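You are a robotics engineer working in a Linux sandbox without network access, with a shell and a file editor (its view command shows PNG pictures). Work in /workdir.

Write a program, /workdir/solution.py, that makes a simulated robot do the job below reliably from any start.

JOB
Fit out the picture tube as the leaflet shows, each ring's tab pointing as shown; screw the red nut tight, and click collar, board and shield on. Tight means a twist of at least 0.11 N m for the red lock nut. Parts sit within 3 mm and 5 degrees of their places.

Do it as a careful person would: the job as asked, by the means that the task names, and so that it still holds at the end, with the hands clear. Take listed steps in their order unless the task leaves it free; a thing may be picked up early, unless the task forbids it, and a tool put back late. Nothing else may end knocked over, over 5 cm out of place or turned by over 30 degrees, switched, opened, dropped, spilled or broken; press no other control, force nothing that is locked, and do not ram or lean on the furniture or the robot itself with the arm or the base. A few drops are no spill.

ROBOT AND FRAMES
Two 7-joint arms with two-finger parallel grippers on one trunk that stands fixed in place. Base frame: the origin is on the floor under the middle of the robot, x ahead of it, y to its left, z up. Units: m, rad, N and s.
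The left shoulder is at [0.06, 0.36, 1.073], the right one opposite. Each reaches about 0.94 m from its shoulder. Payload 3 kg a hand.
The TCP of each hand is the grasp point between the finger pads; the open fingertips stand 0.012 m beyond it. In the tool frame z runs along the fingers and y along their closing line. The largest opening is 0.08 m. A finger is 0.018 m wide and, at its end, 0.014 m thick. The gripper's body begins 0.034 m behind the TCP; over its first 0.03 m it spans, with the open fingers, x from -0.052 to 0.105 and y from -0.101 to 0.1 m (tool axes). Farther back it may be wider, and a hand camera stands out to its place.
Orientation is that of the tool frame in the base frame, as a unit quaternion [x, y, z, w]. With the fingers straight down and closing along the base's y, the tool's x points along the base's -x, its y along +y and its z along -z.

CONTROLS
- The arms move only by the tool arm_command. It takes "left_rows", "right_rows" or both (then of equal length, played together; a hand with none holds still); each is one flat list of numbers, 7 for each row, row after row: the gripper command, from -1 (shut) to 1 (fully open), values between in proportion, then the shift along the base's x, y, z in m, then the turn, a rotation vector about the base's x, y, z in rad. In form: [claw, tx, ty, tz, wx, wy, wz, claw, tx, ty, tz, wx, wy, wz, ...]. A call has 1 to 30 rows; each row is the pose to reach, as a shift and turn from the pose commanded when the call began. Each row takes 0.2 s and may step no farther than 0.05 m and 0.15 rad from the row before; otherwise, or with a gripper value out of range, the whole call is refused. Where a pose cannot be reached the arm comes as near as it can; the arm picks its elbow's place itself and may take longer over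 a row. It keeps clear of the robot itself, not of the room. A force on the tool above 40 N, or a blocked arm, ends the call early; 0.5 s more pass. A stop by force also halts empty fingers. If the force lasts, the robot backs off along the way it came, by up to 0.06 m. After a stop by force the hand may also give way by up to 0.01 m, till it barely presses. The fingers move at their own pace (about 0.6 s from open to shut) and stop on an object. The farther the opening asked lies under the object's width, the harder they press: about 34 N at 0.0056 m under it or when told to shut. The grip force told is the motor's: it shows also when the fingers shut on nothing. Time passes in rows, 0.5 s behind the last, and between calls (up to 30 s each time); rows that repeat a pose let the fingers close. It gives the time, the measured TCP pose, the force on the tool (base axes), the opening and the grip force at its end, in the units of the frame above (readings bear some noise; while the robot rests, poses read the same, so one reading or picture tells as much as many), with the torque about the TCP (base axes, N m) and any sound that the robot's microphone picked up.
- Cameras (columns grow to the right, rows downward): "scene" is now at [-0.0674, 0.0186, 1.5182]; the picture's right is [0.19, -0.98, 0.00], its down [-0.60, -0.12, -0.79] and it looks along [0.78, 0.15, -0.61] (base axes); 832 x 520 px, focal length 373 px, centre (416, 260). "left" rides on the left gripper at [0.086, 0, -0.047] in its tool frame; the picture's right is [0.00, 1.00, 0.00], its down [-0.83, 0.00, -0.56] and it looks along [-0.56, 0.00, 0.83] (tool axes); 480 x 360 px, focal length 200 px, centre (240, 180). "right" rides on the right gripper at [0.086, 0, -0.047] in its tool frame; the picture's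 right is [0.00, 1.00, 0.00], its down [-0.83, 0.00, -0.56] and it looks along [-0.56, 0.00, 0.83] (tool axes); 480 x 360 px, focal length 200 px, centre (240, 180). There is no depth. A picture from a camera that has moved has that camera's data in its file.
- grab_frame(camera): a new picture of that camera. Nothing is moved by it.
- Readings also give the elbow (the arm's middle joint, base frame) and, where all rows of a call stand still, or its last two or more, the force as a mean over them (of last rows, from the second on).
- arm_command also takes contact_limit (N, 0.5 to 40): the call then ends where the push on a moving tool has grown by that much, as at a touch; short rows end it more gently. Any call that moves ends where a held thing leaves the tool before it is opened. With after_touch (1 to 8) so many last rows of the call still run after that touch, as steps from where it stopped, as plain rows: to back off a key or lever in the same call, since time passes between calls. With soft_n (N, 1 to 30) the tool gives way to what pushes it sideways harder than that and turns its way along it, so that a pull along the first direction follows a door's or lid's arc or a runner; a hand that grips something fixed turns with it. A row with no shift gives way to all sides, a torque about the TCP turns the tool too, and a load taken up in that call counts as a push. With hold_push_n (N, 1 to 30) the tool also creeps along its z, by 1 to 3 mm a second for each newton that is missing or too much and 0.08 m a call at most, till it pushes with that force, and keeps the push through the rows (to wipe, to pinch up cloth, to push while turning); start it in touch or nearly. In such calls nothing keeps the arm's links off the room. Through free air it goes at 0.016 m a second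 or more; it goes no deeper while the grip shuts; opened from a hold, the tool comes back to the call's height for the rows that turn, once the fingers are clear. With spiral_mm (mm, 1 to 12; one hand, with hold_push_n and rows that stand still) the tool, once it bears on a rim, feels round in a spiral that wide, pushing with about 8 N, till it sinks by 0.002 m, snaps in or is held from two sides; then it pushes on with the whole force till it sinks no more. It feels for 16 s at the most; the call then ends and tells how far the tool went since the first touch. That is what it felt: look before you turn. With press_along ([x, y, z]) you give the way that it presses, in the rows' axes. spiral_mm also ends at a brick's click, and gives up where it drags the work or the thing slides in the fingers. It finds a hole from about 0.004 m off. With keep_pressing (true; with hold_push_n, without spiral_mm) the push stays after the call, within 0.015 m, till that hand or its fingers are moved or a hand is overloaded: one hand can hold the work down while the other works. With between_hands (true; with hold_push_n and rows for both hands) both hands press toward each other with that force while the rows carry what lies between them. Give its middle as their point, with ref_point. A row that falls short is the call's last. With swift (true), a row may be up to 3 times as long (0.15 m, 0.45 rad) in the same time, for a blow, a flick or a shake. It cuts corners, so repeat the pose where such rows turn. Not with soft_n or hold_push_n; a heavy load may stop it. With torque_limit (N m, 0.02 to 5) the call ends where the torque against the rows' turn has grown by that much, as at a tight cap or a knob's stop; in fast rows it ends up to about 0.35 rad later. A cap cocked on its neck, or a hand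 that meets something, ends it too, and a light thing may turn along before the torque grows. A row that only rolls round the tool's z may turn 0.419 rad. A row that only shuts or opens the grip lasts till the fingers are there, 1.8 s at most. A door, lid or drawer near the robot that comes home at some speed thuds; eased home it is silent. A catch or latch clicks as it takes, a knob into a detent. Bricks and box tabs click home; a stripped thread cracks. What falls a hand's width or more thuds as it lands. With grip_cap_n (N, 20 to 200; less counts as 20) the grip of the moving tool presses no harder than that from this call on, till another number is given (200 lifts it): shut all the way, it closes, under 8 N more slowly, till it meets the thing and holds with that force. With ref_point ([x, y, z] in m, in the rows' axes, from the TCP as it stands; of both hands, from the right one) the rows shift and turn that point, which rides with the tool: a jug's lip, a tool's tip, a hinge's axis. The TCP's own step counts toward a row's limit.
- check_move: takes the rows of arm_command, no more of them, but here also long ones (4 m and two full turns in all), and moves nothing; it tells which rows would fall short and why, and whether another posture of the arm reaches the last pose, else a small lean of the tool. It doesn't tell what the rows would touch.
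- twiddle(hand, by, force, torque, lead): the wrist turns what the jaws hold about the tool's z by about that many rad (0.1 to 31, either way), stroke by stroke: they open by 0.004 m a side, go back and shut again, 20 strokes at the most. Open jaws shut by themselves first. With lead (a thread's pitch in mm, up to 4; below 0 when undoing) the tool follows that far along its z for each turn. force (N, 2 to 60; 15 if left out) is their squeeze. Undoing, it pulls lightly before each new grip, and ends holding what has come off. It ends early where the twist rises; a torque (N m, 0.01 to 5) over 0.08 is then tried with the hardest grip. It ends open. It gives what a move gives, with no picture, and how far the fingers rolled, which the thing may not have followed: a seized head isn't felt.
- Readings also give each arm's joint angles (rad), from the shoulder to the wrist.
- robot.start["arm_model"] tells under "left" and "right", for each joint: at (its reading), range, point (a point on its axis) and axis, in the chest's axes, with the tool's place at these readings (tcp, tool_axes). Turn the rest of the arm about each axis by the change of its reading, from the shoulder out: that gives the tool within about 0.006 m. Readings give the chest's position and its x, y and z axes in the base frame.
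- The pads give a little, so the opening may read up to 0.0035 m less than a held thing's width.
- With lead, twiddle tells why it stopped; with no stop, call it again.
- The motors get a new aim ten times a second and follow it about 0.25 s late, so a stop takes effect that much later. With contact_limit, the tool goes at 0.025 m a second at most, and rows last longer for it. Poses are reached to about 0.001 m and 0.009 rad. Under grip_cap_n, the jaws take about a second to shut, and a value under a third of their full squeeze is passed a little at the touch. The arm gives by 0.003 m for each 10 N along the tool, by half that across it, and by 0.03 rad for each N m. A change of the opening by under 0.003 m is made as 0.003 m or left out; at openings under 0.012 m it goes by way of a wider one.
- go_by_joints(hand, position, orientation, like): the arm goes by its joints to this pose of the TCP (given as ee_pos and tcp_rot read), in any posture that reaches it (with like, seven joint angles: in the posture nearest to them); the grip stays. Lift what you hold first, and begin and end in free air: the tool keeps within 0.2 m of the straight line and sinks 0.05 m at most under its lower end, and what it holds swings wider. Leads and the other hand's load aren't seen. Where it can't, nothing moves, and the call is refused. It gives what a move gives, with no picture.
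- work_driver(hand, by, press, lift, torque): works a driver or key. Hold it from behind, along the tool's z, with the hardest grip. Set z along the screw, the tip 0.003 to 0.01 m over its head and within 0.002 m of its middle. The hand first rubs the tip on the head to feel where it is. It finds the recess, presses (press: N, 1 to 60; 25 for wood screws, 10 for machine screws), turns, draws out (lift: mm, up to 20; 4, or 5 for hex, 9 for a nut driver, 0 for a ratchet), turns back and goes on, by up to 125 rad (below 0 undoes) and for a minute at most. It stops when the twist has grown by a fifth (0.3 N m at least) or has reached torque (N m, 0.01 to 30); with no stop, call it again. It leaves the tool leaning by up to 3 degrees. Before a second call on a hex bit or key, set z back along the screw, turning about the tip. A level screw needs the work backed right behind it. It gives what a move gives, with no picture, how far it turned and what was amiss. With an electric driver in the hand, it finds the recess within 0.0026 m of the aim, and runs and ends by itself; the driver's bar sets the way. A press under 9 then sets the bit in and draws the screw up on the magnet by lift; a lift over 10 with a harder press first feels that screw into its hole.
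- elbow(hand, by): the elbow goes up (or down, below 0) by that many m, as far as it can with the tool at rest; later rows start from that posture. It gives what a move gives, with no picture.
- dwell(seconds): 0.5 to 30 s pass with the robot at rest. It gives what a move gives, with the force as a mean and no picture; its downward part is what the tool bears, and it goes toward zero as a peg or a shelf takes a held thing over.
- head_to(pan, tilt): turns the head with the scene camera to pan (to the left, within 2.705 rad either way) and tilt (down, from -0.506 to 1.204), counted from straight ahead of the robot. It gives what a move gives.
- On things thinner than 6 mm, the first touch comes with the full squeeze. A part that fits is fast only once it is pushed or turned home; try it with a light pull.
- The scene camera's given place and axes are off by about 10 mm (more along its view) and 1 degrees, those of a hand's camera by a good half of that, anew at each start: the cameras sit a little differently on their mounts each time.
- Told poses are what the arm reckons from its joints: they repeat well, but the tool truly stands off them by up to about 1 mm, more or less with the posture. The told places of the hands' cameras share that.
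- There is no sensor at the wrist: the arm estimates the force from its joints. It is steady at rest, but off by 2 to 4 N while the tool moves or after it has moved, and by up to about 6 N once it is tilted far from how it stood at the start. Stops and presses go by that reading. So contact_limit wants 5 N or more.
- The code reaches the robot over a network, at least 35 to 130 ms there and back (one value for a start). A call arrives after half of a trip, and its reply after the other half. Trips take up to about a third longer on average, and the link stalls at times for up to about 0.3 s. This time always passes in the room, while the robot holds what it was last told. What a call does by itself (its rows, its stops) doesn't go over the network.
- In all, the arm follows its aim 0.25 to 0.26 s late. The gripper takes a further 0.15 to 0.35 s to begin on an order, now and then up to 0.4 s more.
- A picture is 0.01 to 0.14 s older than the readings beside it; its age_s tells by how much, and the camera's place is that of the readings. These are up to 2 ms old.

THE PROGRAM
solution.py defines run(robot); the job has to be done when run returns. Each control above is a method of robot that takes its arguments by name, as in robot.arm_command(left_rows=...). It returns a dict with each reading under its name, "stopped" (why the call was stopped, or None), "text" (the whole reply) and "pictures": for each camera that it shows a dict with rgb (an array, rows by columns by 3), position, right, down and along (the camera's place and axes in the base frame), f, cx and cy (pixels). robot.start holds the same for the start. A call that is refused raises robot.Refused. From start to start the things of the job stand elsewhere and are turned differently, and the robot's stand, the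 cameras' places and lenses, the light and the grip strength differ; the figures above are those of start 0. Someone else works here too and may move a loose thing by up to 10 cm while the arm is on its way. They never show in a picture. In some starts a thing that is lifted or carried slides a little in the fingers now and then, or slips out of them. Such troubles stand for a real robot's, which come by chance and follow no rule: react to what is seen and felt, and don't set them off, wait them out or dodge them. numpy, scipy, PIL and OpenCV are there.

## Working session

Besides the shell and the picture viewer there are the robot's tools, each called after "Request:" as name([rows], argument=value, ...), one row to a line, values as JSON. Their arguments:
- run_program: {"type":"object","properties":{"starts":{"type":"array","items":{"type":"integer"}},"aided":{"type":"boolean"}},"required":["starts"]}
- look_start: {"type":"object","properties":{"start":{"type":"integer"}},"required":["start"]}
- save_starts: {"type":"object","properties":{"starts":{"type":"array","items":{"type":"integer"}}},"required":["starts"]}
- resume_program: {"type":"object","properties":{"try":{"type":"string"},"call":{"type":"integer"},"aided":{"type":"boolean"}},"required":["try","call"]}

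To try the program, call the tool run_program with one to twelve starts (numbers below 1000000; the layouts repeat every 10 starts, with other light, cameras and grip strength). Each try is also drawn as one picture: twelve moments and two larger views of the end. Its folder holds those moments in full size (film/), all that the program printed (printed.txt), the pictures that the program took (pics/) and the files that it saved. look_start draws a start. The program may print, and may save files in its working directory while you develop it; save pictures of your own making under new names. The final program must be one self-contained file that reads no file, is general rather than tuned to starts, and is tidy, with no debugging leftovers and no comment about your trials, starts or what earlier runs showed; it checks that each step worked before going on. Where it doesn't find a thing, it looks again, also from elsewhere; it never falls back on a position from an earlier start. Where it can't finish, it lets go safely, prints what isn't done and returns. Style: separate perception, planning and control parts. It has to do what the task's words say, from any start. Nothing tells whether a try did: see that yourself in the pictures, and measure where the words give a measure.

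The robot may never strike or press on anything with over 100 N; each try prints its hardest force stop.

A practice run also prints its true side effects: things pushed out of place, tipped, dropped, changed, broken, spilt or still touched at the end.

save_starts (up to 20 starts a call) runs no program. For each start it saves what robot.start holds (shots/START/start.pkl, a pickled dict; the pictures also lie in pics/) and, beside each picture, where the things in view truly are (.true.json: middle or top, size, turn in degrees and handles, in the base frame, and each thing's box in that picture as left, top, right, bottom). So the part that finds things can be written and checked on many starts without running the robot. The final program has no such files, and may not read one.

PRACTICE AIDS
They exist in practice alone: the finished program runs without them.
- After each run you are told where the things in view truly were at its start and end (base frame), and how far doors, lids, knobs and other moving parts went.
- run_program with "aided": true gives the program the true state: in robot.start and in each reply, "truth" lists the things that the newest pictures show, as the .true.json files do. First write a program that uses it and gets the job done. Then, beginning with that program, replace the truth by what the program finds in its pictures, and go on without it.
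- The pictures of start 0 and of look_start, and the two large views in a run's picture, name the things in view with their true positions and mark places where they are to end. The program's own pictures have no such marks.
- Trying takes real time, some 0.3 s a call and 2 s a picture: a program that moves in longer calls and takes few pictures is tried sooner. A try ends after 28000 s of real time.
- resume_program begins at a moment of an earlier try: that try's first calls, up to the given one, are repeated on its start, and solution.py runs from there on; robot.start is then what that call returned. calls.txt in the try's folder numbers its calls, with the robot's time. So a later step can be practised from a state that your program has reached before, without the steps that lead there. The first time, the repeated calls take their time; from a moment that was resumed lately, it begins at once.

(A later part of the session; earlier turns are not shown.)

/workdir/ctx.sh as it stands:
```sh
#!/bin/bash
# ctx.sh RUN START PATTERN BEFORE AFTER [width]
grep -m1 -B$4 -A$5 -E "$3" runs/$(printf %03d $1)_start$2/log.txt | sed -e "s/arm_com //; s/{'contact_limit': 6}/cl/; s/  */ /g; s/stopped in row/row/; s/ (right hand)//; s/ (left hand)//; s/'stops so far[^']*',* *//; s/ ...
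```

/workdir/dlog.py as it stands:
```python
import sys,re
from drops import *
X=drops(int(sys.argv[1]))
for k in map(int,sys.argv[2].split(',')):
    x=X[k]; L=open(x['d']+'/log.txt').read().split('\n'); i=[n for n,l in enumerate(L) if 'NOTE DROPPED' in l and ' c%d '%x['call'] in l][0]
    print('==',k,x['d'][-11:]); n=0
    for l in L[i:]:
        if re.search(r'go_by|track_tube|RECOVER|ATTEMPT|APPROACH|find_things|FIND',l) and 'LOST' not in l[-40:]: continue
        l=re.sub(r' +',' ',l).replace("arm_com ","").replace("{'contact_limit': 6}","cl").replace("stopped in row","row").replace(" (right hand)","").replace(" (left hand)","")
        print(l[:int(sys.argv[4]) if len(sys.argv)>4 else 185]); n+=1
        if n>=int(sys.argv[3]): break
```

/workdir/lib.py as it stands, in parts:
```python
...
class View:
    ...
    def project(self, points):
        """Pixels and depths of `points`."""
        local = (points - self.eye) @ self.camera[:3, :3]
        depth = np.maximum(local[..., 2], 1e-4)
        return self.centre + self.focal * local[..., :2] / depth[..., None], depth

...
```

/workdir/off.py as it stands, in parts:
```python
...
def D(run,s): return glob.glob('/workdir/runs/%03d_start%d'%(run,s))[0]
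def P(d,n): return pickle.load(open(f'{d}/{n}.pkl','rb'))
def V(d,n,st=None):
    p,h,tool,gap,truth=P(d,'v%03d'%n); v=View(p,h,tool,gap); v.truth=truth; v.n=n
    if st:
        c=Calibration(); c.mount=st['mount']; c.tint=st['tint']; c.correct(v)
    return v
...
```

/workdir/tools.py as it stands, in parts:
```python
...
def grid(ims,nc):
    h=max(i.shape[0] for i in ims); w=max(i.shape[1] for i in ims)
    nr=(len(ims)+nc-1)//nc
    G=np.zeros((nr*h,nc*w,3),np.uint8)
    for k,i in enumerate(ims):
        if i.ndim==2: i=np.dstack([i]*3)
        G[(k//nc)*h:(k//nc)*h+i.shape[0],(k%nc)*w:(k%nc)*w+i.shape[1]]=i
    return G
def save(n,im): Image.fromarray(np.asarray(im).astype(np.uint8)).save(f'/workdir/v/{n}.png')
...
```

Request:
run_program(starts=[0,2,3,4,8,9,15,17], aided=true)

```text
start 0: the program ran to its end; ended at 1431 s after 740 calls; force stops 0; side effects: pt lock on the floor; picture: runs/032_start0/film.png
truly, at the start (base frame, m): picture tube middle [0.695, 0.164, 0.968], turned -76.0 degrees; blue degaussing coil middle [0.703, 0.435, 0.865], turned 9.0 degrees; deflection yoke middle [0.669, 0.47, 0.903], turned -132.0 degrees; purple magnet ring middle [0.685, -0.018, 0.878], turned -90.0 degrees; white spacer middle [0.76, -0.018, 0.878], turned -90.0 degrees; green magnet ring middle [0.684, -0.085, 0.878], turned -90.0 degrees; white spacer middle [0.76, -0.085, 0.878], turned -90.0 degrees; yellow magnet ring middle [0.684, -0.151, 0.878], turned -90.0 degrees; white spacer middle [0.759, -0.152, 0.878], turned -90.0 degrees; red lock nut middle [0.759, -0.219, 0.88], turned 0.0 degrees; steel neck collar middle [0.691, -0.218, 0.88], turned 0.0 degrees; brown neck board middle [0.962, 0.206, 0.871], turned 37.0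 degrees; tin shield middle [0.72, -0.285, 0.867], turned 156.0 degrees; ring board middle [0.705, -0.118, 0.869], turned -90.0 degrees
truly, at the end (base frame, m): picture tube middle [0.677, 0.224, 0.968], turned -76.0 degrees; blue degaussing coil middle [0.678, 0.224, 0.887], turned -77.0 degrees; deflection yoke middle [0.677, 0.223, 0.999], turned -76.0 degrees; purple magnet ring middle [0.675, 0.231, 1.006], turned -165.0 degrees; green magnet ring middle [0.671, 0.222, 1.015], turned -74.0 degrees; white spacer middle [0.677, 0.223, 1.027], turned -98.0 degrees; yellow magnet ring middle [0.679, 0.216, 1.023], turned 15.0 degrees; steel neck collar middle [0.677, 0.224, 1.044], turned 118.0 degrees; brown neck board middle [0.962, 0.206, 0.871], turned 37.0 degrees; tin shield middle [0.72, -0.285, 0.867], turned 156.0 degrees; small spray bottle trigger middle [0.72, 0.619, 1.04], turned to -0.0 degrees (shut 0.0, open 20.0)
truly, parts that move: small spray bottle trigger turns from 0 (shut) to 20 (open) degrees: -0 at the start, -0 to -0 on the way, -0 at the end; right door of the cupboard turns from 0 (shut) to 110 (open) degrees: 0 at the start, 0 to 0 on the way, 0 at the end
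174 attempt: the coil is not in its place
264 go: the purple ring was dropped
300 go: the purple ring slipped out of the fingers
451 go: the spacer was dropped
478 attempt: the spacer is out of reach
510 take: the fingers met something on the way to the spacer
639 go: the yellow ring was dropped
768 attempt: the yellow ring is not in its place
812 go: the spacer was dropped
1002 go: the nut was dropped
1154 find: the nut was not found
GAVE UP nut the nut was not found
1186 go: the collar was dropped
1246 attempt: the collar does not click
1313 attempt: the collar does not click
1369 attempt: the collar does not click
1424 attempt: the collar does not click
GAVE UP collar the collar does not click
cpu 257 views 187 elbow -0.411 x13 loose ['board', 'shield']

start 2: the program ran to its end; ended at 1037 s after 529 calls; force stops 0; side effects: none; picture: runs/032_start2/film.png
truly, at the start (base frame, m): picture tube middle [0.729, 0.155, 0.968], turned -86.0 degrees; blue degaussing coil middle [0.71, 0.397, 0.865], turned -22.0 degrees; deflection yoke middle [0.636, 0.464, 0.905], turned -71.0 degrees; purple magnet ring middle [0.707, -0.04, 0.878], turned -100.0 degrees; white spacer middle [0.782, -0.052, 0.878], turned -100.0 degrees; green magnet ring middle [0.696, -0.105, 0.878], turned -100.0 degrees; white spacer middle [0.77, -0.118, 0.878], turned -100.0 degrees; yellow magnet ring middle [0.685, -0.171, 0.878], turned -100.0 degrees; white spacer middle [0.759, -0.184, 0.878], turned -100.0 degrees; red lock nut middle [0.748, -0.25, 0.88], turned -10.0 degrees; steel neck collar middle [0.681, -0.238, 0.88], turned -10.0 degrees; brown neck board middle [0.893, 0.208, 0.871], turned -165.0 degrees; tin shield middle [0.595, 0.114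, 0.867], turned 161.0 degrees; ring board middle [0.711, -0.142, 0.869], turned -100.0 degrees
truly, at the end (base frame, m): picture tube middle [0.729, 0.155, 0.968], turned -86.0 degrees; blue degaussing coil middle [0.728, 0.155, 0.887], turned -86.0 degrees; deflection yoke middle [0.728, 0.155, 0.999], turned -85.0 degrees; purple magnet ring middle [0.729, 0.162, 1.006], turned -174.0 degrees; white spacer middle [0.729, 0.154, 1.027], turned -77.0 degrees; green magnet ring middle [0.722, 0.154, 1.015], turned -86.0 degrees; yellow magnet ring middle [0.73, 0.147, 1.023], turned 5.0 degrees; red lock nut middle [0.729, 0.155, 1.034], turned -22.0 degrees; steel neck collar middle [0.729, 0.155, 1.045], turned -4.0 degrees; brown neck board middle [0.893, 0.208, 0.871], turned -165.0 degrees; tin shield middle [0.595, 0.114, 0.867], turned 161.0 degrees
truly, parts that move: small spray bottle trigger turns from 0 (shut) to 20 (open) degrees: -0 at the start, -0 to -0 on the way, -0 at the end; right door of the cupboard turns from 0 (shut) to 110 (open) degrees: 0 at the start, 0 to 0 on the way, 0 at the end
245 go: the purple ring was dropped
359 go: the green ring was dropped
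440 go: the spacer was dropped
526 go: the yellow ring was dropped
655 go: the spacer was dropped
962 go: the collar was dropped
cpu 194 views 131 elbow -0.400 x17 loose ['board', 'shield']

start 3: the program ran to its end; ended at 1109 s after 526 calls; force stops 0; side effects: none; picture: runs/032_start3/film.png
truly, at the start (base frame, m): picture tube middle [0.705, 0.044, 0.968], turned -85.0 degrees; blue degaussing coil middle [0.786, 0.298, 0.865], turned 91.0 degrees; deflection yoke middle [0.94, 0.112, 0.902], turned 136.0 degrees; purple magnet ring middle [0.725, -0.12, 0.878], turned -90.0 degrees; white spacer middle [0.8, -0.12, 0.878], turned -90.0 degrees; green magnet ring middle [0.725, -0.187, 0.878], turned -90.0 degrees; white spacer middle [0.8, -0.187, 0.878], turned -90.0 degrees; yellow magnet ring middle [0.725, -0.253, 0.878], turned -90.0 degrees; white spacer middle [0.8, -0.253, 0.878], turned -90.0 degrees; red lock nut middle [0.8, -0.32, 0.88], turned 0.0 degrees; steel neck collar middle [0.732, -0.32, 0.88], turned 0.0 degrees; brown neck board middle [0.946, 0.4, 0.875], turned 87.0 degrees; tin shield middle [0.739, -0.389, 0.867], turned 86.0 degrees; ring board middle [0.745, -0.22, 0.869], turned -90.0 degrees
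truly, at the end (base frame, m): picture tube middle [0.705, 0.044, 0.968], turned -85.0 degrees; blue degaussing coil middle [0.706, 0.045, 0.887], turned 95.0 degrees; deflection yoke middle [0.704, 0.043, 0.999], turned -87.0 degrees; purple magnet ring middle [0.704, 0.05, 1.006], turned 7.0 degrees; white spacer middle [0.705, 0.043, 1.019], turned -105.0 degrees; green magnet ring middle [0.704, 0.036, 1.015], turned -2.0 degrees; white spacer middle [0.705, 0.044, 1.027], turned -76.0 degrees; yellow magnet ring middle [0.705, 0.036, 1.023], turned 5.0 degrees; white spacer middle [0.705, 0.044, 1.01], turned 178.0 degrees; red lock nut middle [0.705, 0.044, 1.034], turned -26.0 degrees; steel neck collar middle [0.71, -0.082, 0.872], turned -18.0 degrees; brown neck board middle [0.946, 0.4, 0.875], turned 87.0 degrees; tin shield middle [0.739, -0.389, 0.867], turned 86.0 degrees
truly, parts that move: small spray bottle trigger turns from 0 (shut) to 20 (open) degrees: -0 at the start, -0 to -0 on the way, -0 at the end; right door of the cupboard turns from 0 (shut) to 110 (open) degrees: 0 at the start, 0 to 0 on the way, 0 at the end
240 go: the purple ring was dropped
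331 go: the spacer was dropped
430 go: the green ring was dropped
539 go: the spacer was dropped
681 go: the nut was dropped
904 go: the collar was dropped
948 take: the fingers did not close on the collar
1002 take: the fingers did not close on the collar
1044 take: the fingers did not close on the collar
1095 take: the fingers did not close on the collar
GAVE UP collar the fingers did not close on the collar
cpu 242 views 135 elbow -0.427 x13 loose ['board', 'shield']

start 4: the simulator could not run this start; take another

start 8: the program ran to its end; ended at 909 s after 470 calls; force stops 0; side effects: none; picture: runs/032_start8/film.png
truly, at the start (base frame, m): picture tube middle [0.672, 0.147, 0.968], turned 84.0 degrees; blue degaussing coil middle [0.731, 0.473, 0.865], turned 175.0 degrees; deflection yoke middle [0.786, 0.357, 0.901], turned -90.0 degrees; purple magnet ring middle [0.68, -0.033, 0.878], turned -91.0 degrees; white spacer middle [0.755, -0.034, 0.878], turned -91.0 degrees; green magnet ring middle [0.679, -0.099, 0.878], turned -91.0 degrees; white spacer middle [0.754, -0.1, 0.878], turned -91.0 degrees; yellow magnet ring middle [0.678, -0.166, 0.878], turned -91.0 degrees; white spacer middle [0.753, -0.167, 0.878], turned -91.0 degrees; red lock nut middle [0.752, -0.234, 0.88], turned -1.0 degrees; steel neck collar middle [0.684, -0.233, 0.88], turned -1.0 degrees; brown neck board middle [0.952, 0.505, 0.871], turned -172.0 degrees; tin shield middle [0.583, -0.018, 0.867], turned 59.0 degrees; ring board middle [0.699, -0.133, 0.869], turned -91.0 degrees
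truly, at the end (base frame, m): picture tube middle [0.672, 0.147, 0.968], turned 84.0 degrees; blue degaussing coil middle [0.672, 0.147, 0.887], turned 84.0 degrees; deflection yoke middle [0.674, 0.147, 0.999], turned 83.0 degrees; purple magnet ring middle [0.671, 0.139, 1.006], turned -8.0 degrees; white spacer middle [0.673, 0.147, 1.027], turned 101.0 degrees; green magnet ring middle [0.68, 0.146, 1.015], turned 83.0 degrees; yellow magnet ring middle [0.674, 0.155, 1.023], turned 173.0 degrees; red lock nut middle [0.673, 0.147, 1.034], turned -22.0 degrees; steel neck collar middle [0.672, 0.147, 1.045], turned -14.0 degrees; brown neck board middle [0.952, 0.505, 0.871], turned -172.0 degrees; tin shield middle [0.583, -0.018, 0.867], turned 59.0 degrees
truly, parts that move: small spray bottle trigger turns from 0 (shut) to 20 (open) degrees: -0 at the start, -0 to -0 on the way, -0 at the end; right door of the cupboard turns from 0 (shut) to 110 (open) degrees: 0 at the start, 0 to 0 on the way, 0 at the end
150 attempt: the coil is not in its place
234 go: the purple ring was dropped
320 go: the spacer was dropped
532 go: the spacer was dropped
824 go: the collar was dropped
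cpu 186 views 112 elbow -0.404 x16 loose ['board', 'shield']

start 9: the program ran to its end; ended at 1150 s after 574 calls; force stops 0; side effects: pt ring0 on the floor; picture: runs/032_start9/film.png
truly, at the start (base frame, m): picture tube middle [0.723, 0.166, 0.968], turned -92.0 degrees; blue degaussing coil middle [0.669, 0.41, 0.865], turned -88.0 degrees; deflection yoke middle [0.933, 0.203, 0.898], turned 167.0 degrees; purple magnet ring middle [0.667, -0.026, 0.878], turned -90.0 degrees; white spacer middle [0.743, -0.026, 0.878], turned -90.0 degrees; green magnet ring middle [0.667, -0.093, 0.878], turned -90.0 degrees; white spacer middle [0.743, -0.093, 0.878], turned -90.0 degrees; yellow magnet ring middle [0.667, -0.16, 0.878], turned -90.0 degrees; white spacer middle [0.743, -0.16, 0.878], turned -90.0 degrees; red lock nut middle [0.743, -0.226, 0.88], turned 0.0 degrees; steel neck collar middle [0.675, -0.226, 0.88], turned 0.0 degrees; brown neck board middle [0.805, 0.503, 0.871], turned 93.0 degrees; tin shield middle [0.579, 0.053, 0.867], turned -27.0 degrees; ring board middle [0.688, -0.126, 0.869], turned -90.0 degrees; leaflet middle [0.936, -0.075, 0.993], turned -90.0 degrees; small spray bottle trigger middle [0.72, 0.619, 1.04], turned to -0.0 degrees (shut 0.0, open 20.0)
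truly, at the end (base frame, m): picture tube middle [0.723, 0.166, 0.968], turned -92.0 degrees; blue degaussing coil middle [0.722, 0.166, 0.887], turned -92.0 degrees; deflection yoke middle [0.722, 0.165, 0.999], turned -93.0 degrees; purple magnet ring middle [0.558, 0.022, 0.002], turned -36.0 degrees; white spacer middle [0.723, 0.166, 1.023], turned -113.0 degrees; green magnet ring middle [0.716, 0.166, 1.01], turned -90.0 degrees; yellow magnet ring middle [0.723, 0.159, 1.018], turned 0.0 degrees; white spacer middle [0.723, 0.166, 1.006], turned -73.0 degrees; red lock nut middle [0.723, 0.165, 1.034], turned 59.0 degrees; steel neck collar middle [0.706, -0.029, 0.877], turned 0.0 degrees; brown neck board middle [0.805, 0.503, 0.871], turned 93.0 degrees; tin shield middle [0.579, 0.053, 0.867], turned -28.0 degrees
truly, parts that move: small spray bottle trigger turns from 0 (shut) to 20 (open) degrees: -0 at the start, -0 to -0 on the way, -0 at the end; right door of the cupboard turns from 0 (shut) to 110 (open) degrees: 0 at the start, 0 to 0 on the way, 0 at the end
224 go: the purple ring was dropped
351 find: the purple ring was not found
GAVE UP purple ring the purple ring was not found
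451 go: the spacer was dropped
525 go: the yellow ring was dropped
642 go: the spacer was dropped
725 go: the nut was dropped
888 attempt: the nut is not in its place
926 attempt: the nut is not in its place
965 attempt: the nut is not in its place
1032 go: the collar was dropped
1063 take: the fingers did not close on the collar
1089 take: the fingers did not close on the collar
1112 take: the fingers did not close on the collar
1140 take: the fingers did not close on the collar
GAVE UP collar the fingers did not close on the collar
cpu 215 views 153 elbow -0.380 x14 loose ['board', 'shield']

start 15: the program ran to its end; ended at 1021 s after 510 calls; force stops 0; side effects: none; picture: runs/032_start15/film.png
truly, at the start (base frame, m): picture tube middle [0.694, 0.132, 0.968], turned -6.0 degrees; blue degaussing coil middle [0.688, 0.391, 0.865], turned 174.0 degrees; deflection yoke middle [0.67, 0.398, 0.898], turned -23.0 degrees; purple magnet ring middle [0.692, -0.038, 0.878], turned -88.0 degrees; white spacer middle [0.767, -0.036, 0.878], turned -88.0 degrees; green magnet ring middle [0.694, -0.105, 0.878], turned -88.0 degrees; white spacer middle [0.769, -0.103, 0.878], turned -88.0 degrees; yellow magnet ring middle [0.696, -0.172, 0.878], turned -88.0 degrees; white spacer middle [0.771, -0.169, 0.878], turned -88.0 degrees; red lock nut middle [0.774, -0.236, 0.88], turned 2.0 degrees; steel neck collar middle [0.706, -0.238, 0.88], turned 2.0 degrees; brown neck board middle [0.853, 0.464, 0.871], turned 1.0 degrees; tin shield middle [0.621, -0.217, 0.874], turned 171.0 degrees; ring board middle [0.715, -0.138, 0.869], turned -88.0 degrees
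truly, at the end (base frame, m): picture tube middle [0.694, 0.132, 0.968], turned -6.0 degrees; blue degaussing coil middle [0.695, 0.133, 0.887], turned 174.0 degrees; deflection yoke middle [0.695, 0.131, 0.999], turned -8.0 degrees; purple magnet ring middle [0.687, 0.134, 1.006], turned -98.0 degrees; white spacer middle [0.695, 0.132, 1.027], turned -93.0 degrees; green magnet ring middle [0.694, 0.125, 1.015], turned 172.0 degrees; yellow magnet ring middle [0.701, 0.131, 1.023], turned 81.0 degrees; red lock nut middle [0.695, 0.132, 1.034], turned -25.0 degrees; steel neck collar middle [0.694, 0.132, 1.045], turned 0.0 degrees; brown neck board middle [0.853, 0.464, 0.871], turned 1.0 degrees; tin shield middle [0.62, -0.216, 0.873], turned 171.0 degrees
truly, parts that move: small spray bottle trigger turns from 0 (shut) to 20 (open) degrees: -0 at the start, -0 to -0 on the way, -0 at the end; right door of the cupboard turns from 0 (shut) to 110 (open) degrees: 0 at the start, 0 to 0 on the way, 0 at the end
130 attempt: the coil is not in its place
211 go: the purple ring was dropped
334 go: the spacer was dropped
440 go: the green ring was dropped
565 go: the yellow ring was dropped
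738 go: the nut was dropped
954 go: the collar was dropped
cpu 174 views 120 elbow -0.402 x21 loose ['board', 'shield']

start 17: the program ran to its end; ended at 930 s after 454 calls; force stops 1, the hardest at 40 N; side effects: none; picture: runs/032_start17/film.png
truly, at the start (base frame, m): picture tube middle [0.616, -0.299, 0.968], turned -141.0 degrees; blue degaussing coil middle [0.769, -0.063, 0.865], turned 47.0 degrees; deflection yoke middle [0.827, -0.222, 0.898], turned 126.0 degrees; purple magnet ring middle [0.482, -0.426, 0.878], turned -133.0 degrees; white spacer middle [0.537, -0.478, 0.878], turned -133.0 degrees; green magnet ring middle [0.436, -0.475, 0.878], turned -133.0 degrees; white spacer middle [0.491, -0.527, 0.878], turned -133.0 degrees; yellow magnet ring middle [0.39, -0.524, 0.878], turned -133.0 degrees; white spacer middle [0.446, -0.575, 0.878], turned -133.0 degrees; red lock nut middle [0.4, -0.624, 0.88], turned -43.0 degrees; steel neck collar middle [0.35, -0.578, 0.88], turned -43.0 degrees; brown neck board middle [0.836, -0.457, 0.871], turned 2.0 degrees; tin shield middle [0.335, -0.493, 0.875], turned 73.0 degrees; ring board middle [0.428, -0.513, 0.869], turned -133.0 degrees; leaflet middle [0.609, -0.645, 0.993], turned -133.0 degrees
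truly, at the end (base frame, m): picture tube middle [0.616, -0.299, 0.968], turned -141.0 degrees; blue degaussing coil middle [0.617, -0.299, 0.887], turned 39.0 degrees; deflection yoke middle [0.616, -0.298, 0.999], turned -140.0 degrees; purple magnet ring middle [0.622, -0.295, 1.006], turned -51.0 degrees; white spacer middle [0.616, -0.299, 1.027], turned -141.0 degrees; green magnet ring middle [0.612, -0.293, 1.015], turned -141.0 degrees; yellow magnet ring middle [0.61, -0.303, 1.023], turned -51.0 degrees; red lock nut middle [0.616, -0.299, 1.034], turned -72.0 degrees; steel neck collar middle [0.616, -0.299, 1.045], turned -50.0 degrees; brown neck board middle [0.836, -0.457, 0.871], turned 2.0 degrees; tin shield middle [0.335, -0.494, 0.875], turned 74.0 degrees; ring board middle [0.429, -0.514, 0.869], turned -133.0 degrees; leaflet middle [0.609, -0.645, 0.993], turned -133.0 degrees
truly, parts that move: small spray bottle trigger turns from 0 (shut) to 20 (open) degrees: -0 at the start, -0 to -0 on the way, -0 at the end; right door of the cupboard turns from 0 (shut) to 110 (open) degrees: 0 at the start, 0 to 0 on the way, 0 at the end
229 go: the purple ring was dropped
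293 go: the spacer was dropped
359 go: the green ring was dropped
387 go: the spacer was dropped
459 go: the yellow ring was dropped
526 go: the spacer was dropped
590 go: the nut was dropped
840 go: the collar was dropped
cpu 171 views 112 elbow -0.425 x16 loose ['board', 'shield']
```

```bash
cd /workdir; python3 drops.py 32 | cut -c1-110; ./ctx.sh 32 3 "DROPPED green" 0 34 170 | grep -v "track_tube\|go_by"
```

```text
0 0 purple ring 5/16 at [647   4 870] tube-rel [ 82 206  10] tilt 180 tries 2 ok
1 0 spacer 8/13 at [776 -44 875] tube-rel [-32 285  15] tilt 163 tries 3 ok
2 0 yellow ring 16/20 at [706  79 862] tube-rel [  7 148   2] tilt 0 tries 2 ok
3 0 spacer 5/14 at [727   5 870] tube-rel [  4 225  10] tilt 0 tries 1 ok
4 0 nut 8/12 at [ 292 -187   20] tube-rel [ 473  308 -840] tilt 90 tries 1  the nut was not found
5 0 collar 4/12 at [652   6 872] tube-rel [ 77 206  12] tilt 180 tries 4  the collar does not click
6 15 purple ring 2/10 at [671 -24 876] tube-rel [157  -6  16] tilt 18 tries 1 ok
7 15 spacer 9/14 at [688 -45 877] tube-rel [177  12  17] tilt 21 tries 1 ok
8 15 green ring 12/17 at [713  -1 872] tube-rel [131  33  12] tilt 161 tries 1 ok
9 15 yellow ring 17/29 at [682  17 867] tube-rel [117   3   7] tilt 9 tries 1 ok
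10 15 nut 4/16 at [ 703 -172  880] tube-rel [301  40  20] tilt 0 tries 1 ok
11 15 collar 1/11 at [ 697 -154  879] tube-rel [285  33  19] tilt 26 tries 1 ok
12 17 purple ring 9/19 at [ 453 -403  870] tube-rel [ 21 192  10] tilt 180 tries 1 ok
13 17 spacer 5/13 at [ 530 -455  878] tube-rel [-66 165  18] tilt 25 tries 1 ok
14 17 green ring 12/13  tries 1 ok
15 17 spacer 2/15 at [ 449 -583  877] tube-rel [-116  308   17] tilt 22 tries 1 ok
16 17 yellow ring 3/17 at [ 390 -524  878] tube-rel [-34 317  18] tilt 0 tries 1 ok
17 17 spacer 1/11 at [ 537 -478  878] tube-rel [-88 175  18] tilt 0 tries 1 ok
18 17 nut 7/16 at [ 485 -500  878] tube-rel [-74 228  18] tilt 17 tries 1 ok
19 17 collar 2/16 at [ 351 -577  880] tube-rel [-48 382  20] tilt 1 tries 1 ok
20 2 purple ring 1/16 at [706 -39 878] tube-rel [ 36 191  17] tilt 0 tries 1 ok
21 2 green ring 2/13 at [673 -90 876] tube-rel [ 73 240  15] tilt 15 tries 1 ok
22 2 spacer 9/14 at [739 -37 876] tube-rel [  2 191  15] tilt 18 tries 1 ok
23 2 yellow ring 13/20 at [718  29 872] tube-rel [ 19 124  11] tilt 34 tries 1 ok
24 2 spacer 9/12 at [748  15 862] tube-rel [-10 140   1] tilt 0 tries 1 ok
25 2 collar 4/12 at [691 -74 872] tube-rel [ 54 224  11] tilt 0 tries 1 ok
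26 3 purple ring 13/18 at [676 -93 870] tube-rel [ 40 134  11] tilt 180 tries 1 ok
27 3 spacer 10/14 at [734 -75 878] tube-rel [-19 121  19] tilt 24 tries 1 ok
28 3 green ring 8/12 at [703 -71 875] tube-rel [ 12 115  16] tilt 51 tries 1 ok
29 3 spacer 4/11 at [ 791 -104  876] tube-rel [-73 155  17] tilt 20 tries 1 ok
30 3 nut 7/16 at [ 766 -193  880] tube-rel [-42 242  21] tilt 0 tries 1 ok
31 3 collar 7/10  tries 4  the fingers did not close on the collar
32 4 purple ring 5/20 at [671  24 866] tube-rel [ -39 -137    6] tilt 11 tries 2  the purple ring was not foun
33 4 spacer 13/15  tries 1 ok
34 4 yellow ring 3/17 at [ 683 -151  876] tube-rel [ -73 -309   16] tilt 18 tries 1 ok
35 8 purple ring 4/18 at [676 -17 877] tube-rel [  23 -161   17] tilt 19 tries 1 ok
36 8 spacer 13/15  tries 1 ok
37 8 spacer 6/11 at [754 -75 876] tube-rel [ 105 -211   16] tilt 162 tries 1 ok
38 8 collar 5/12 at [676 -43 879] tube-rel [  24 -187   19] tilt 27 tries 1 ok
39 9 purple ring 15/19 at [558  22   2] tube-rel [ 157  149 -858] tilt 180 tries 1  the purple ring was not fo
40 9 spacer 12/13  tries 1 ok
41 9 yellow ring 10/18 at [696  18 868] tube-rel [ 21 150   9] tilt 13 tries 1 ok
42 9 spacer 1/11 at [735 -19 877] tube-rel [-20 184  18] tilt 21 tries 1 ok
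43 9 nut 14/51 at [667 -18 879] tube-rel [ 48 186  20] tilt 21 tries 4 ok
44 9 collar 8/11  tries 4  the fingers did not close on the collar
 430 c238 NOTE DROPPED green ring row 8/12 [ 712. -30. 1129.] rel tube [ -1. 75. 270.]
 430 c238 FAILED the green ring was dropped
 430 c238 RECOVER
 433 c239 r {'contact_limit': 15} [701.6, 46.0, 1167.8] F [0.8, 0.1, 2.7] gap 0.0 J3 -0.141 []
 433 c239 ATTEMPT green ring
 433 c239 FIND green ring
 433 c240 fitted_pose v65 green ring None off | 0.00/0.33 0.00/0.19 0.00/0.19 0.00/0.42 0.00/0.12
 445 c246 fitted_pose v66 green ring None off | 0.00/0.22 0.00/0.19 0.00/0.18 0.00/0.33 0.00/0.17
 452 c249 fitted_pose v67 green ring None off | 0.00/0.24 0.00/0.24 0.00/0.17 0.00/0.26 0.00/0.16
 463 c254 find_things v69 tube [705, 44, 859]; green ring [713, -68, 872]; spacer [800, -120, 877]; yellow ring [732, -253, 878]; spacer [800, -187, 878]; nut [799, -320,
 463 c254 APPROACH green ring
 484 c261 confirm v71 green ring [709.8, -66.7, 875.9] y129 t50 ERR [2.3 6.3 6.9] yaw -94 tilt 51 | 0.45/0.30 0.68/0.60 0.35/0.29 0.69/0.62
 484 c261 TAKE green ring right yaw 150 lean -10 cost 3.5 goal [0.706, 0.044, 1.011]
 489 c264 r cl [710.1, -75.4, 889.0] F [1.1, -0.6, 2.8] gap 0.057 J3 0.206 []
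 494 c268 held_pose v72 green ring [709.3, -65.6, 926.7] y127 t54 ERR [1.9 6.2 9.8] yaw -97 tilt 54 d[ 1. 0.2 0.6 -1.6 3.3 1.6] | 0.76/0.70 0.69/0.70
 494 c268 LINE_UP
 498 c270 held_pose v73 green ring [706.1, 43.9, 1084.9] y-176 t0 ERR [-8.4 8.3 1. ] yaw -84 tilt 1 d[-0.2 -0. 0.3 -0.5 0.1 0.5] | 0.73/0.61 0.70/0.62
 502 c273 PUT_ON
 506 c274 r cl [703.0, 46.3, 1042.7] F [-3.0, 2.4, 4.8] gap 0.041 J3 0.049 []
 508 c277 fitted_pose v74 green ring [705.5, 44.7, 1012.1] y-174 t0 ERR [-6.9 7. -0.8] yaw -83 tilt 0 off[-0.1 0.3 0.7 -0. -0.1 0.8] | 0.63/0.52 0.66/0.54 0.69/0.55 0.04/
 508 c277 ATTEMPT spacer
 508 c277 APPROACH spacer
 523 c284 confirm v76 spacer [800.1, -119.0, 876.3] y-2 t0 ERR [0.1 1. 0.4] yaw 0 tilt 0 | 0.78/0.89 0.82/0.75 0.76/0.88 0.72/0.87
 523 c284 TAKE spacer right yaw 150 lean 18 cost 0.7 goal [0.706, 0.045, 1.016]
 530 c288 r cl [797.8, -117.6, 887.1] F [1.0, 1.1, 3.6] gap 0.053 J3 -0.141 []
 534 c292 held_pose v77 spacer [799.6, -118.0, 922.6] y-2 t2 ERR [-0.3 2. -0.3] yaw 0 tilt 0 d[-0.4 0.1 -0.4 0. -2.1 0. ] | 0.27/0.69 0.40/0.52
 534 c292 LINE_UP
 536 c293 r {} [759.9, -52.9, 1129.2] F [0.8, 0.8, 2.5] gap 0.0456 J3 -0.106 ['heard: thud']
 539 c294 NOTE DROPPED spacer row 4/11 [ 798. -118. 1129.] rel tube [-78. 169. 270.]
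 539 c294 FAILED the spacer was dropped
```

```bash
cd /workdir; python3 dlog.py 32 31,44 13 200; ./ctx.sh 32 17 "40 N\|above\|force on" 6 3 190 | head -24; ./ctx.sh 32 0 "does not click" 9 0 170 | head -10
```

```text
== 31 /032_start3
 904 c439 NOTE DROPPED collar row 7/10 [ 710. -31. 1068.] rel tube [ 1. 76. 209.]
 904 c439 FAILED the collar was dropped
 907 c440 r {'contact_limit': 15} [705.4, 41.1, 1140.2] F [2.3, 1.2, -0.1] gap 0.0 J3 0.119 []
 907 c441 fitted_pose v110 collar [705.2, 44.4, 1028.8] y-175 t0 ERR [ -4.8 126.4 161.3] yaw 0 tilt 30 off[ -0.2 0. -10.2 0.1 -0.3 0. ] | 0.06/0.63 0.21/0.88 0.13/0.24 0.12/0.23
 917 c445 fitted_pose v111 collar [706.2, 43.1, 1028.0] y-175 t0 ERR [ -3.8 125.1 160.5] yaw 0 tilt 30 off[ -0.2 0.3 -11.1 -0. -0.4 -0. ] | 0.51/0.79 0.40/0.78 0.30/0.29 0.30/0.28
 926 c448 fitted_pose v112 collar [705.6, 43.9, 1029.3] y-175 t0 ERR [ -4.4 125.9 161.8] yaw 0 tilt 30 off[-0.2 -0.1 -9.8 -0.1 -0.3 -0. ] | 0.39/0.68 0.36/0.72 0.22/0.27 0.23/0.28
 939 c453 confirm v114 collar [704.9, 42.5, 1026.5] y-178 t0 ERR [ -5.1 124.5 159. ] yaw 0 tilt 30 | 0.50/0.56 0.50/0.58 0.50/0.00 0.50/0.00
 939 c453 TAKE collar left yaw 60 lean 0 cost 1.5 goal [0.706, 0.044, 1.039]
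 945 c456 l cl [705.0, 42.7, 1040.8] F [-1.3, -0.2, 1.7] gap 0.0458 J3 0.232 []
 948 c458 FAILED the fingers did not close on the collar
 951 c459 l {'contact_limit': 15} [704.4, 42.5, 1081.6] F [-0.7, 0.0, 0.7] gap 0.0456 J3 0.237 []
 964 c464 confirm v116 collar [704.9, 42.5, 1026.5] y-178 t0 ERR [ -5.1 124.5 159. ] yaw 0 tilt 30 LOST | 0.50/0.00 0.50/0.00
 964 c465 fitted_pose v117 collar [705.1, 43.5, 1030.5] y-175 t1 ERR [ -5. 125.5 163. ] yaw 0 tilt 30 off[-0.6 -0.6 -8.5 0.4 -0.8 0. ] | 0.62/0.61 0.36/0.51 0.10/0.23 0.05/0.15
== 44 /032_start9
1032 c517 NOTE DROPPED collar row 8/11 [ 712. 98. 1071.] rel tube [ 8. 68. 212.]
1032 c517 FAILED the collar was dropped
1036 c518 l {'contact_limit': 15} [721.0, 169.6, 1140.6] F [0.2, 1.6, 0.5] gap 0.0 J3 0.36 []
1036 c519 fitted_pose v143 collar [722.4, 166.6, 1031.8] y178 t1 ERR [ 16.4 195.7 159.3] yaw 0 tilt 16 off[-0.3 0.6 -7.4 -0.7 -0.3 0. ] | 0.69/0.66 0.75/0.63 0.20/0.35 0.11/0.23
1038 c521 fitted_pose v144 collar [722.6, 166.4, 1031.1] y178 t1 ERR [ 16.6 195.4 158.6] yaw 0 tilt 16 off[-0.4 0.5 -8.1 -0.6 -0.5 0. ] | 0.70/0.67 -0.12/0.32 0.20/0.33 0.14/0.27
1044 c523 fitted_pose v145 collar [722.9, 165.9, 1030.1] y178 t0 ERR [ 16.9 194.9 157.6] yaw 0 tilt 16 off[-0. -0. -9.2 -0.1 -0.5 0. ] | 0.33/0.61 0.23/0.68 0.21/0.33 0.21/0.31
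1054 c527 confirm v147 collar [723.4, 164.7, 1027.7] y173 t0 ERR [ 17.4 193.8 155.2] yaw 0 tilt 16 | 0.50/0.52 0.50/0.60 0.50/0.59 0.50/0.62
1054 c527 TAKE collar left yaw 150 lean 0 cost 1.2 goal [0.723, 0.166, 1.039]
1059 c530 l cl [723.9, 164.5, 1042.4] F [-1.3, 1.8, 2.4] gap 0.0456 J3 0.244 []
1063 c532 FAILED the fingers did not close on the collar
1066 c533 l {'contact_limit': 15} [723.6, 164.7, 1082.3] F [-0.5, 1.4, 1.1] gap 0.0449 J3 0.248 []
1078 c538 confirm v149 collar [723.7, 165.6, 1027.4] y169 t4 ERR [ 17.5 194.3 154.9] yaw 0 tilt 16 | 0.50/0.65 0.50/0.64 0.50/0.49 0.50/0.60
1078 c538 TAKE collar left yaw 120 lean 0 cost 1.2 goal [0.723, 0.166, 1.039]
1216 c621 LINE_UP
1220 c623 held_pose v168 collar [677.5, 224.5, 1086.8] y-6 t0 ERR [0.5 0.5 0.3] yaw 0 tilt 179 d[-0.1 0.1 0. -0.1 0.2 -0. ] | 0.50/0.68 0.50/0.68
1220 c623 track_tube v168 [676.5, 224.1, 860.3] y-166 t0 ERR [-0.5 -0.1 0.3] yaw -0 tilt 0 | 0.58/0.69
1222 c624 PUT_ON
1226 c625 l cl [676.7, 223.8, 1053.8] F [-0.1, -0.1, 0.9] gap 0.0304 J3 0.059 ['row 16: TOUCH']
1229 c626 l {'push': 29} [677.3, 223.1, 1049.2] F [-4.3, 1.0, 28.6] gap 0.0304 J3 0.059 []
1231 c627 PRESS_HOME
1240 c633 l cl [677.3, 223.4, 1061.4] F [0.2, 0.2, 0.7] gap 0.0244 J3 0.061 ['row 6: TOUCH']
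1242 c634 l {'push': 30} [677.4, 223.4, 1061.2] F [-6.2, 2.6, 30.7] gap 0.0244 J3 0.063 []
1246 c636 FAILED the collar does not click
```

```bash
cd /workdir; grep -n "stopped\|row [0-9]*: [^T]" runs/032_start17/log.txt | cut -c1-220 | head; grep -n "force" runs/032_start17/calls.txt | head -3 | cut -c1-200; cat > x.py <<'EOF'
from off import *
d=D(32,3); ims=[]
st=P(d,'confirm071')[0]
for n in (68,69,70,71,72,73,74):
    v=V(d,n,st); t=[t for t in v.truth if t['name']=='green magnet ring']
    if not t: continue
    c=v.project(np.array(t[0]['centre']))[0].astype(int); im=np.uint8(v.rgb*255) if v.rgb.dtype!=np.uint8 else v.rgb
    r=45 if n<70 else 80; im=np.pad(im,((r,r),(r,r),(0,0)))[c[1]:c[1]+2*r,c[0]:c[0]+2*r]; ims.append(cv2.resize(im,(280,280),interpolation=cv2.INTER_CUBIC))
save('a',grid(ims,4))
EOF
python3 x.py
```

```text
9: 125 c59      r arm_com {'contact_limit': 6} [678.2, -52.0, 872.5] F [0.5, -0.1, 1.8] gap 0.0236 J3 0.017 ['stopped in row 10 (right hand): TOUCH']
52: 251 c127     r arm_com {'contact_limit': 6} [446.8, -407.1, 880.1] F [0.3, 0.9, 1.7] gap 0.0569 J3 0.07 ['stopped in row 10 (right hand): TOUCH']
79: 316 c168     r arm_com {'contact_limit': 6} [527.9, -453.2, 886.6] F [0.8, 0.2, 1.5] gap 0.0532 J3 -0.028 ['stopped in row 11 (right hand): TOUCH']
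123: 415 c232     r arm_com {'contact_limit': 6} [450.4, -582.6, 883.6] F [0.8, -0.1, 0.5] gap 0.0529 J3 0.216 ['stopped in row 11 (right hand): TOUCH']
205: 624 c359     r arm_com {'contact_limit': 6} [481.0, -486.0, 880.1] F [0.5, 0.5, 1.4] gap 0.0169 J3 -0.185 ['stopped in row 10 (right hand): TOUCH']
206: 626 c361     r arm_com {} [481.4, -485.4, 883.0] F [-1.1, 0.5, 7.1] gap 0.0076 J3 -0.185 ['stopped in row 1 (right hand): the force on the tool passed its limit at 40 N (the readings are from after the stop); the co
210: 638 c368     r arm_com {'contact_limit': 6} [704.0, -124.4, 876.8] F [1.3, 0.4, 1.5] gap 0.0065 J3 0.143 ['stopped in row 8 (right hand): TOUCH']
215: 664 c385     r arm_com {'contact_limit': 6} [709.2, -139.7, 872.4] F [0.9, 0.3, 1.2] gap 0.0534 J3 -0.159 ['stopped in row 11 (right hand): TOUCH']
221: 681 c396     r arm_com {'contact_limit': 6} [617.5, -299.1, 1047.1] F [0.4, 0.3, 1.9] gap 0.0385 J3 -0.25 ['stopped in row 17 (right hand): TOUCH']
226: 786 c406     r twiddle {'by': 14, 'force': 15, 'torque': 0.22, 'lead': 1.0} [615.1, -300.1, 1044.4] F [0.2, 1.0, 0.9] gap 0.0598 J3 0.035 ['fingers rolled: 4.974', 'strokes: 4', 'stopped: the twist at the wrist rose
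```

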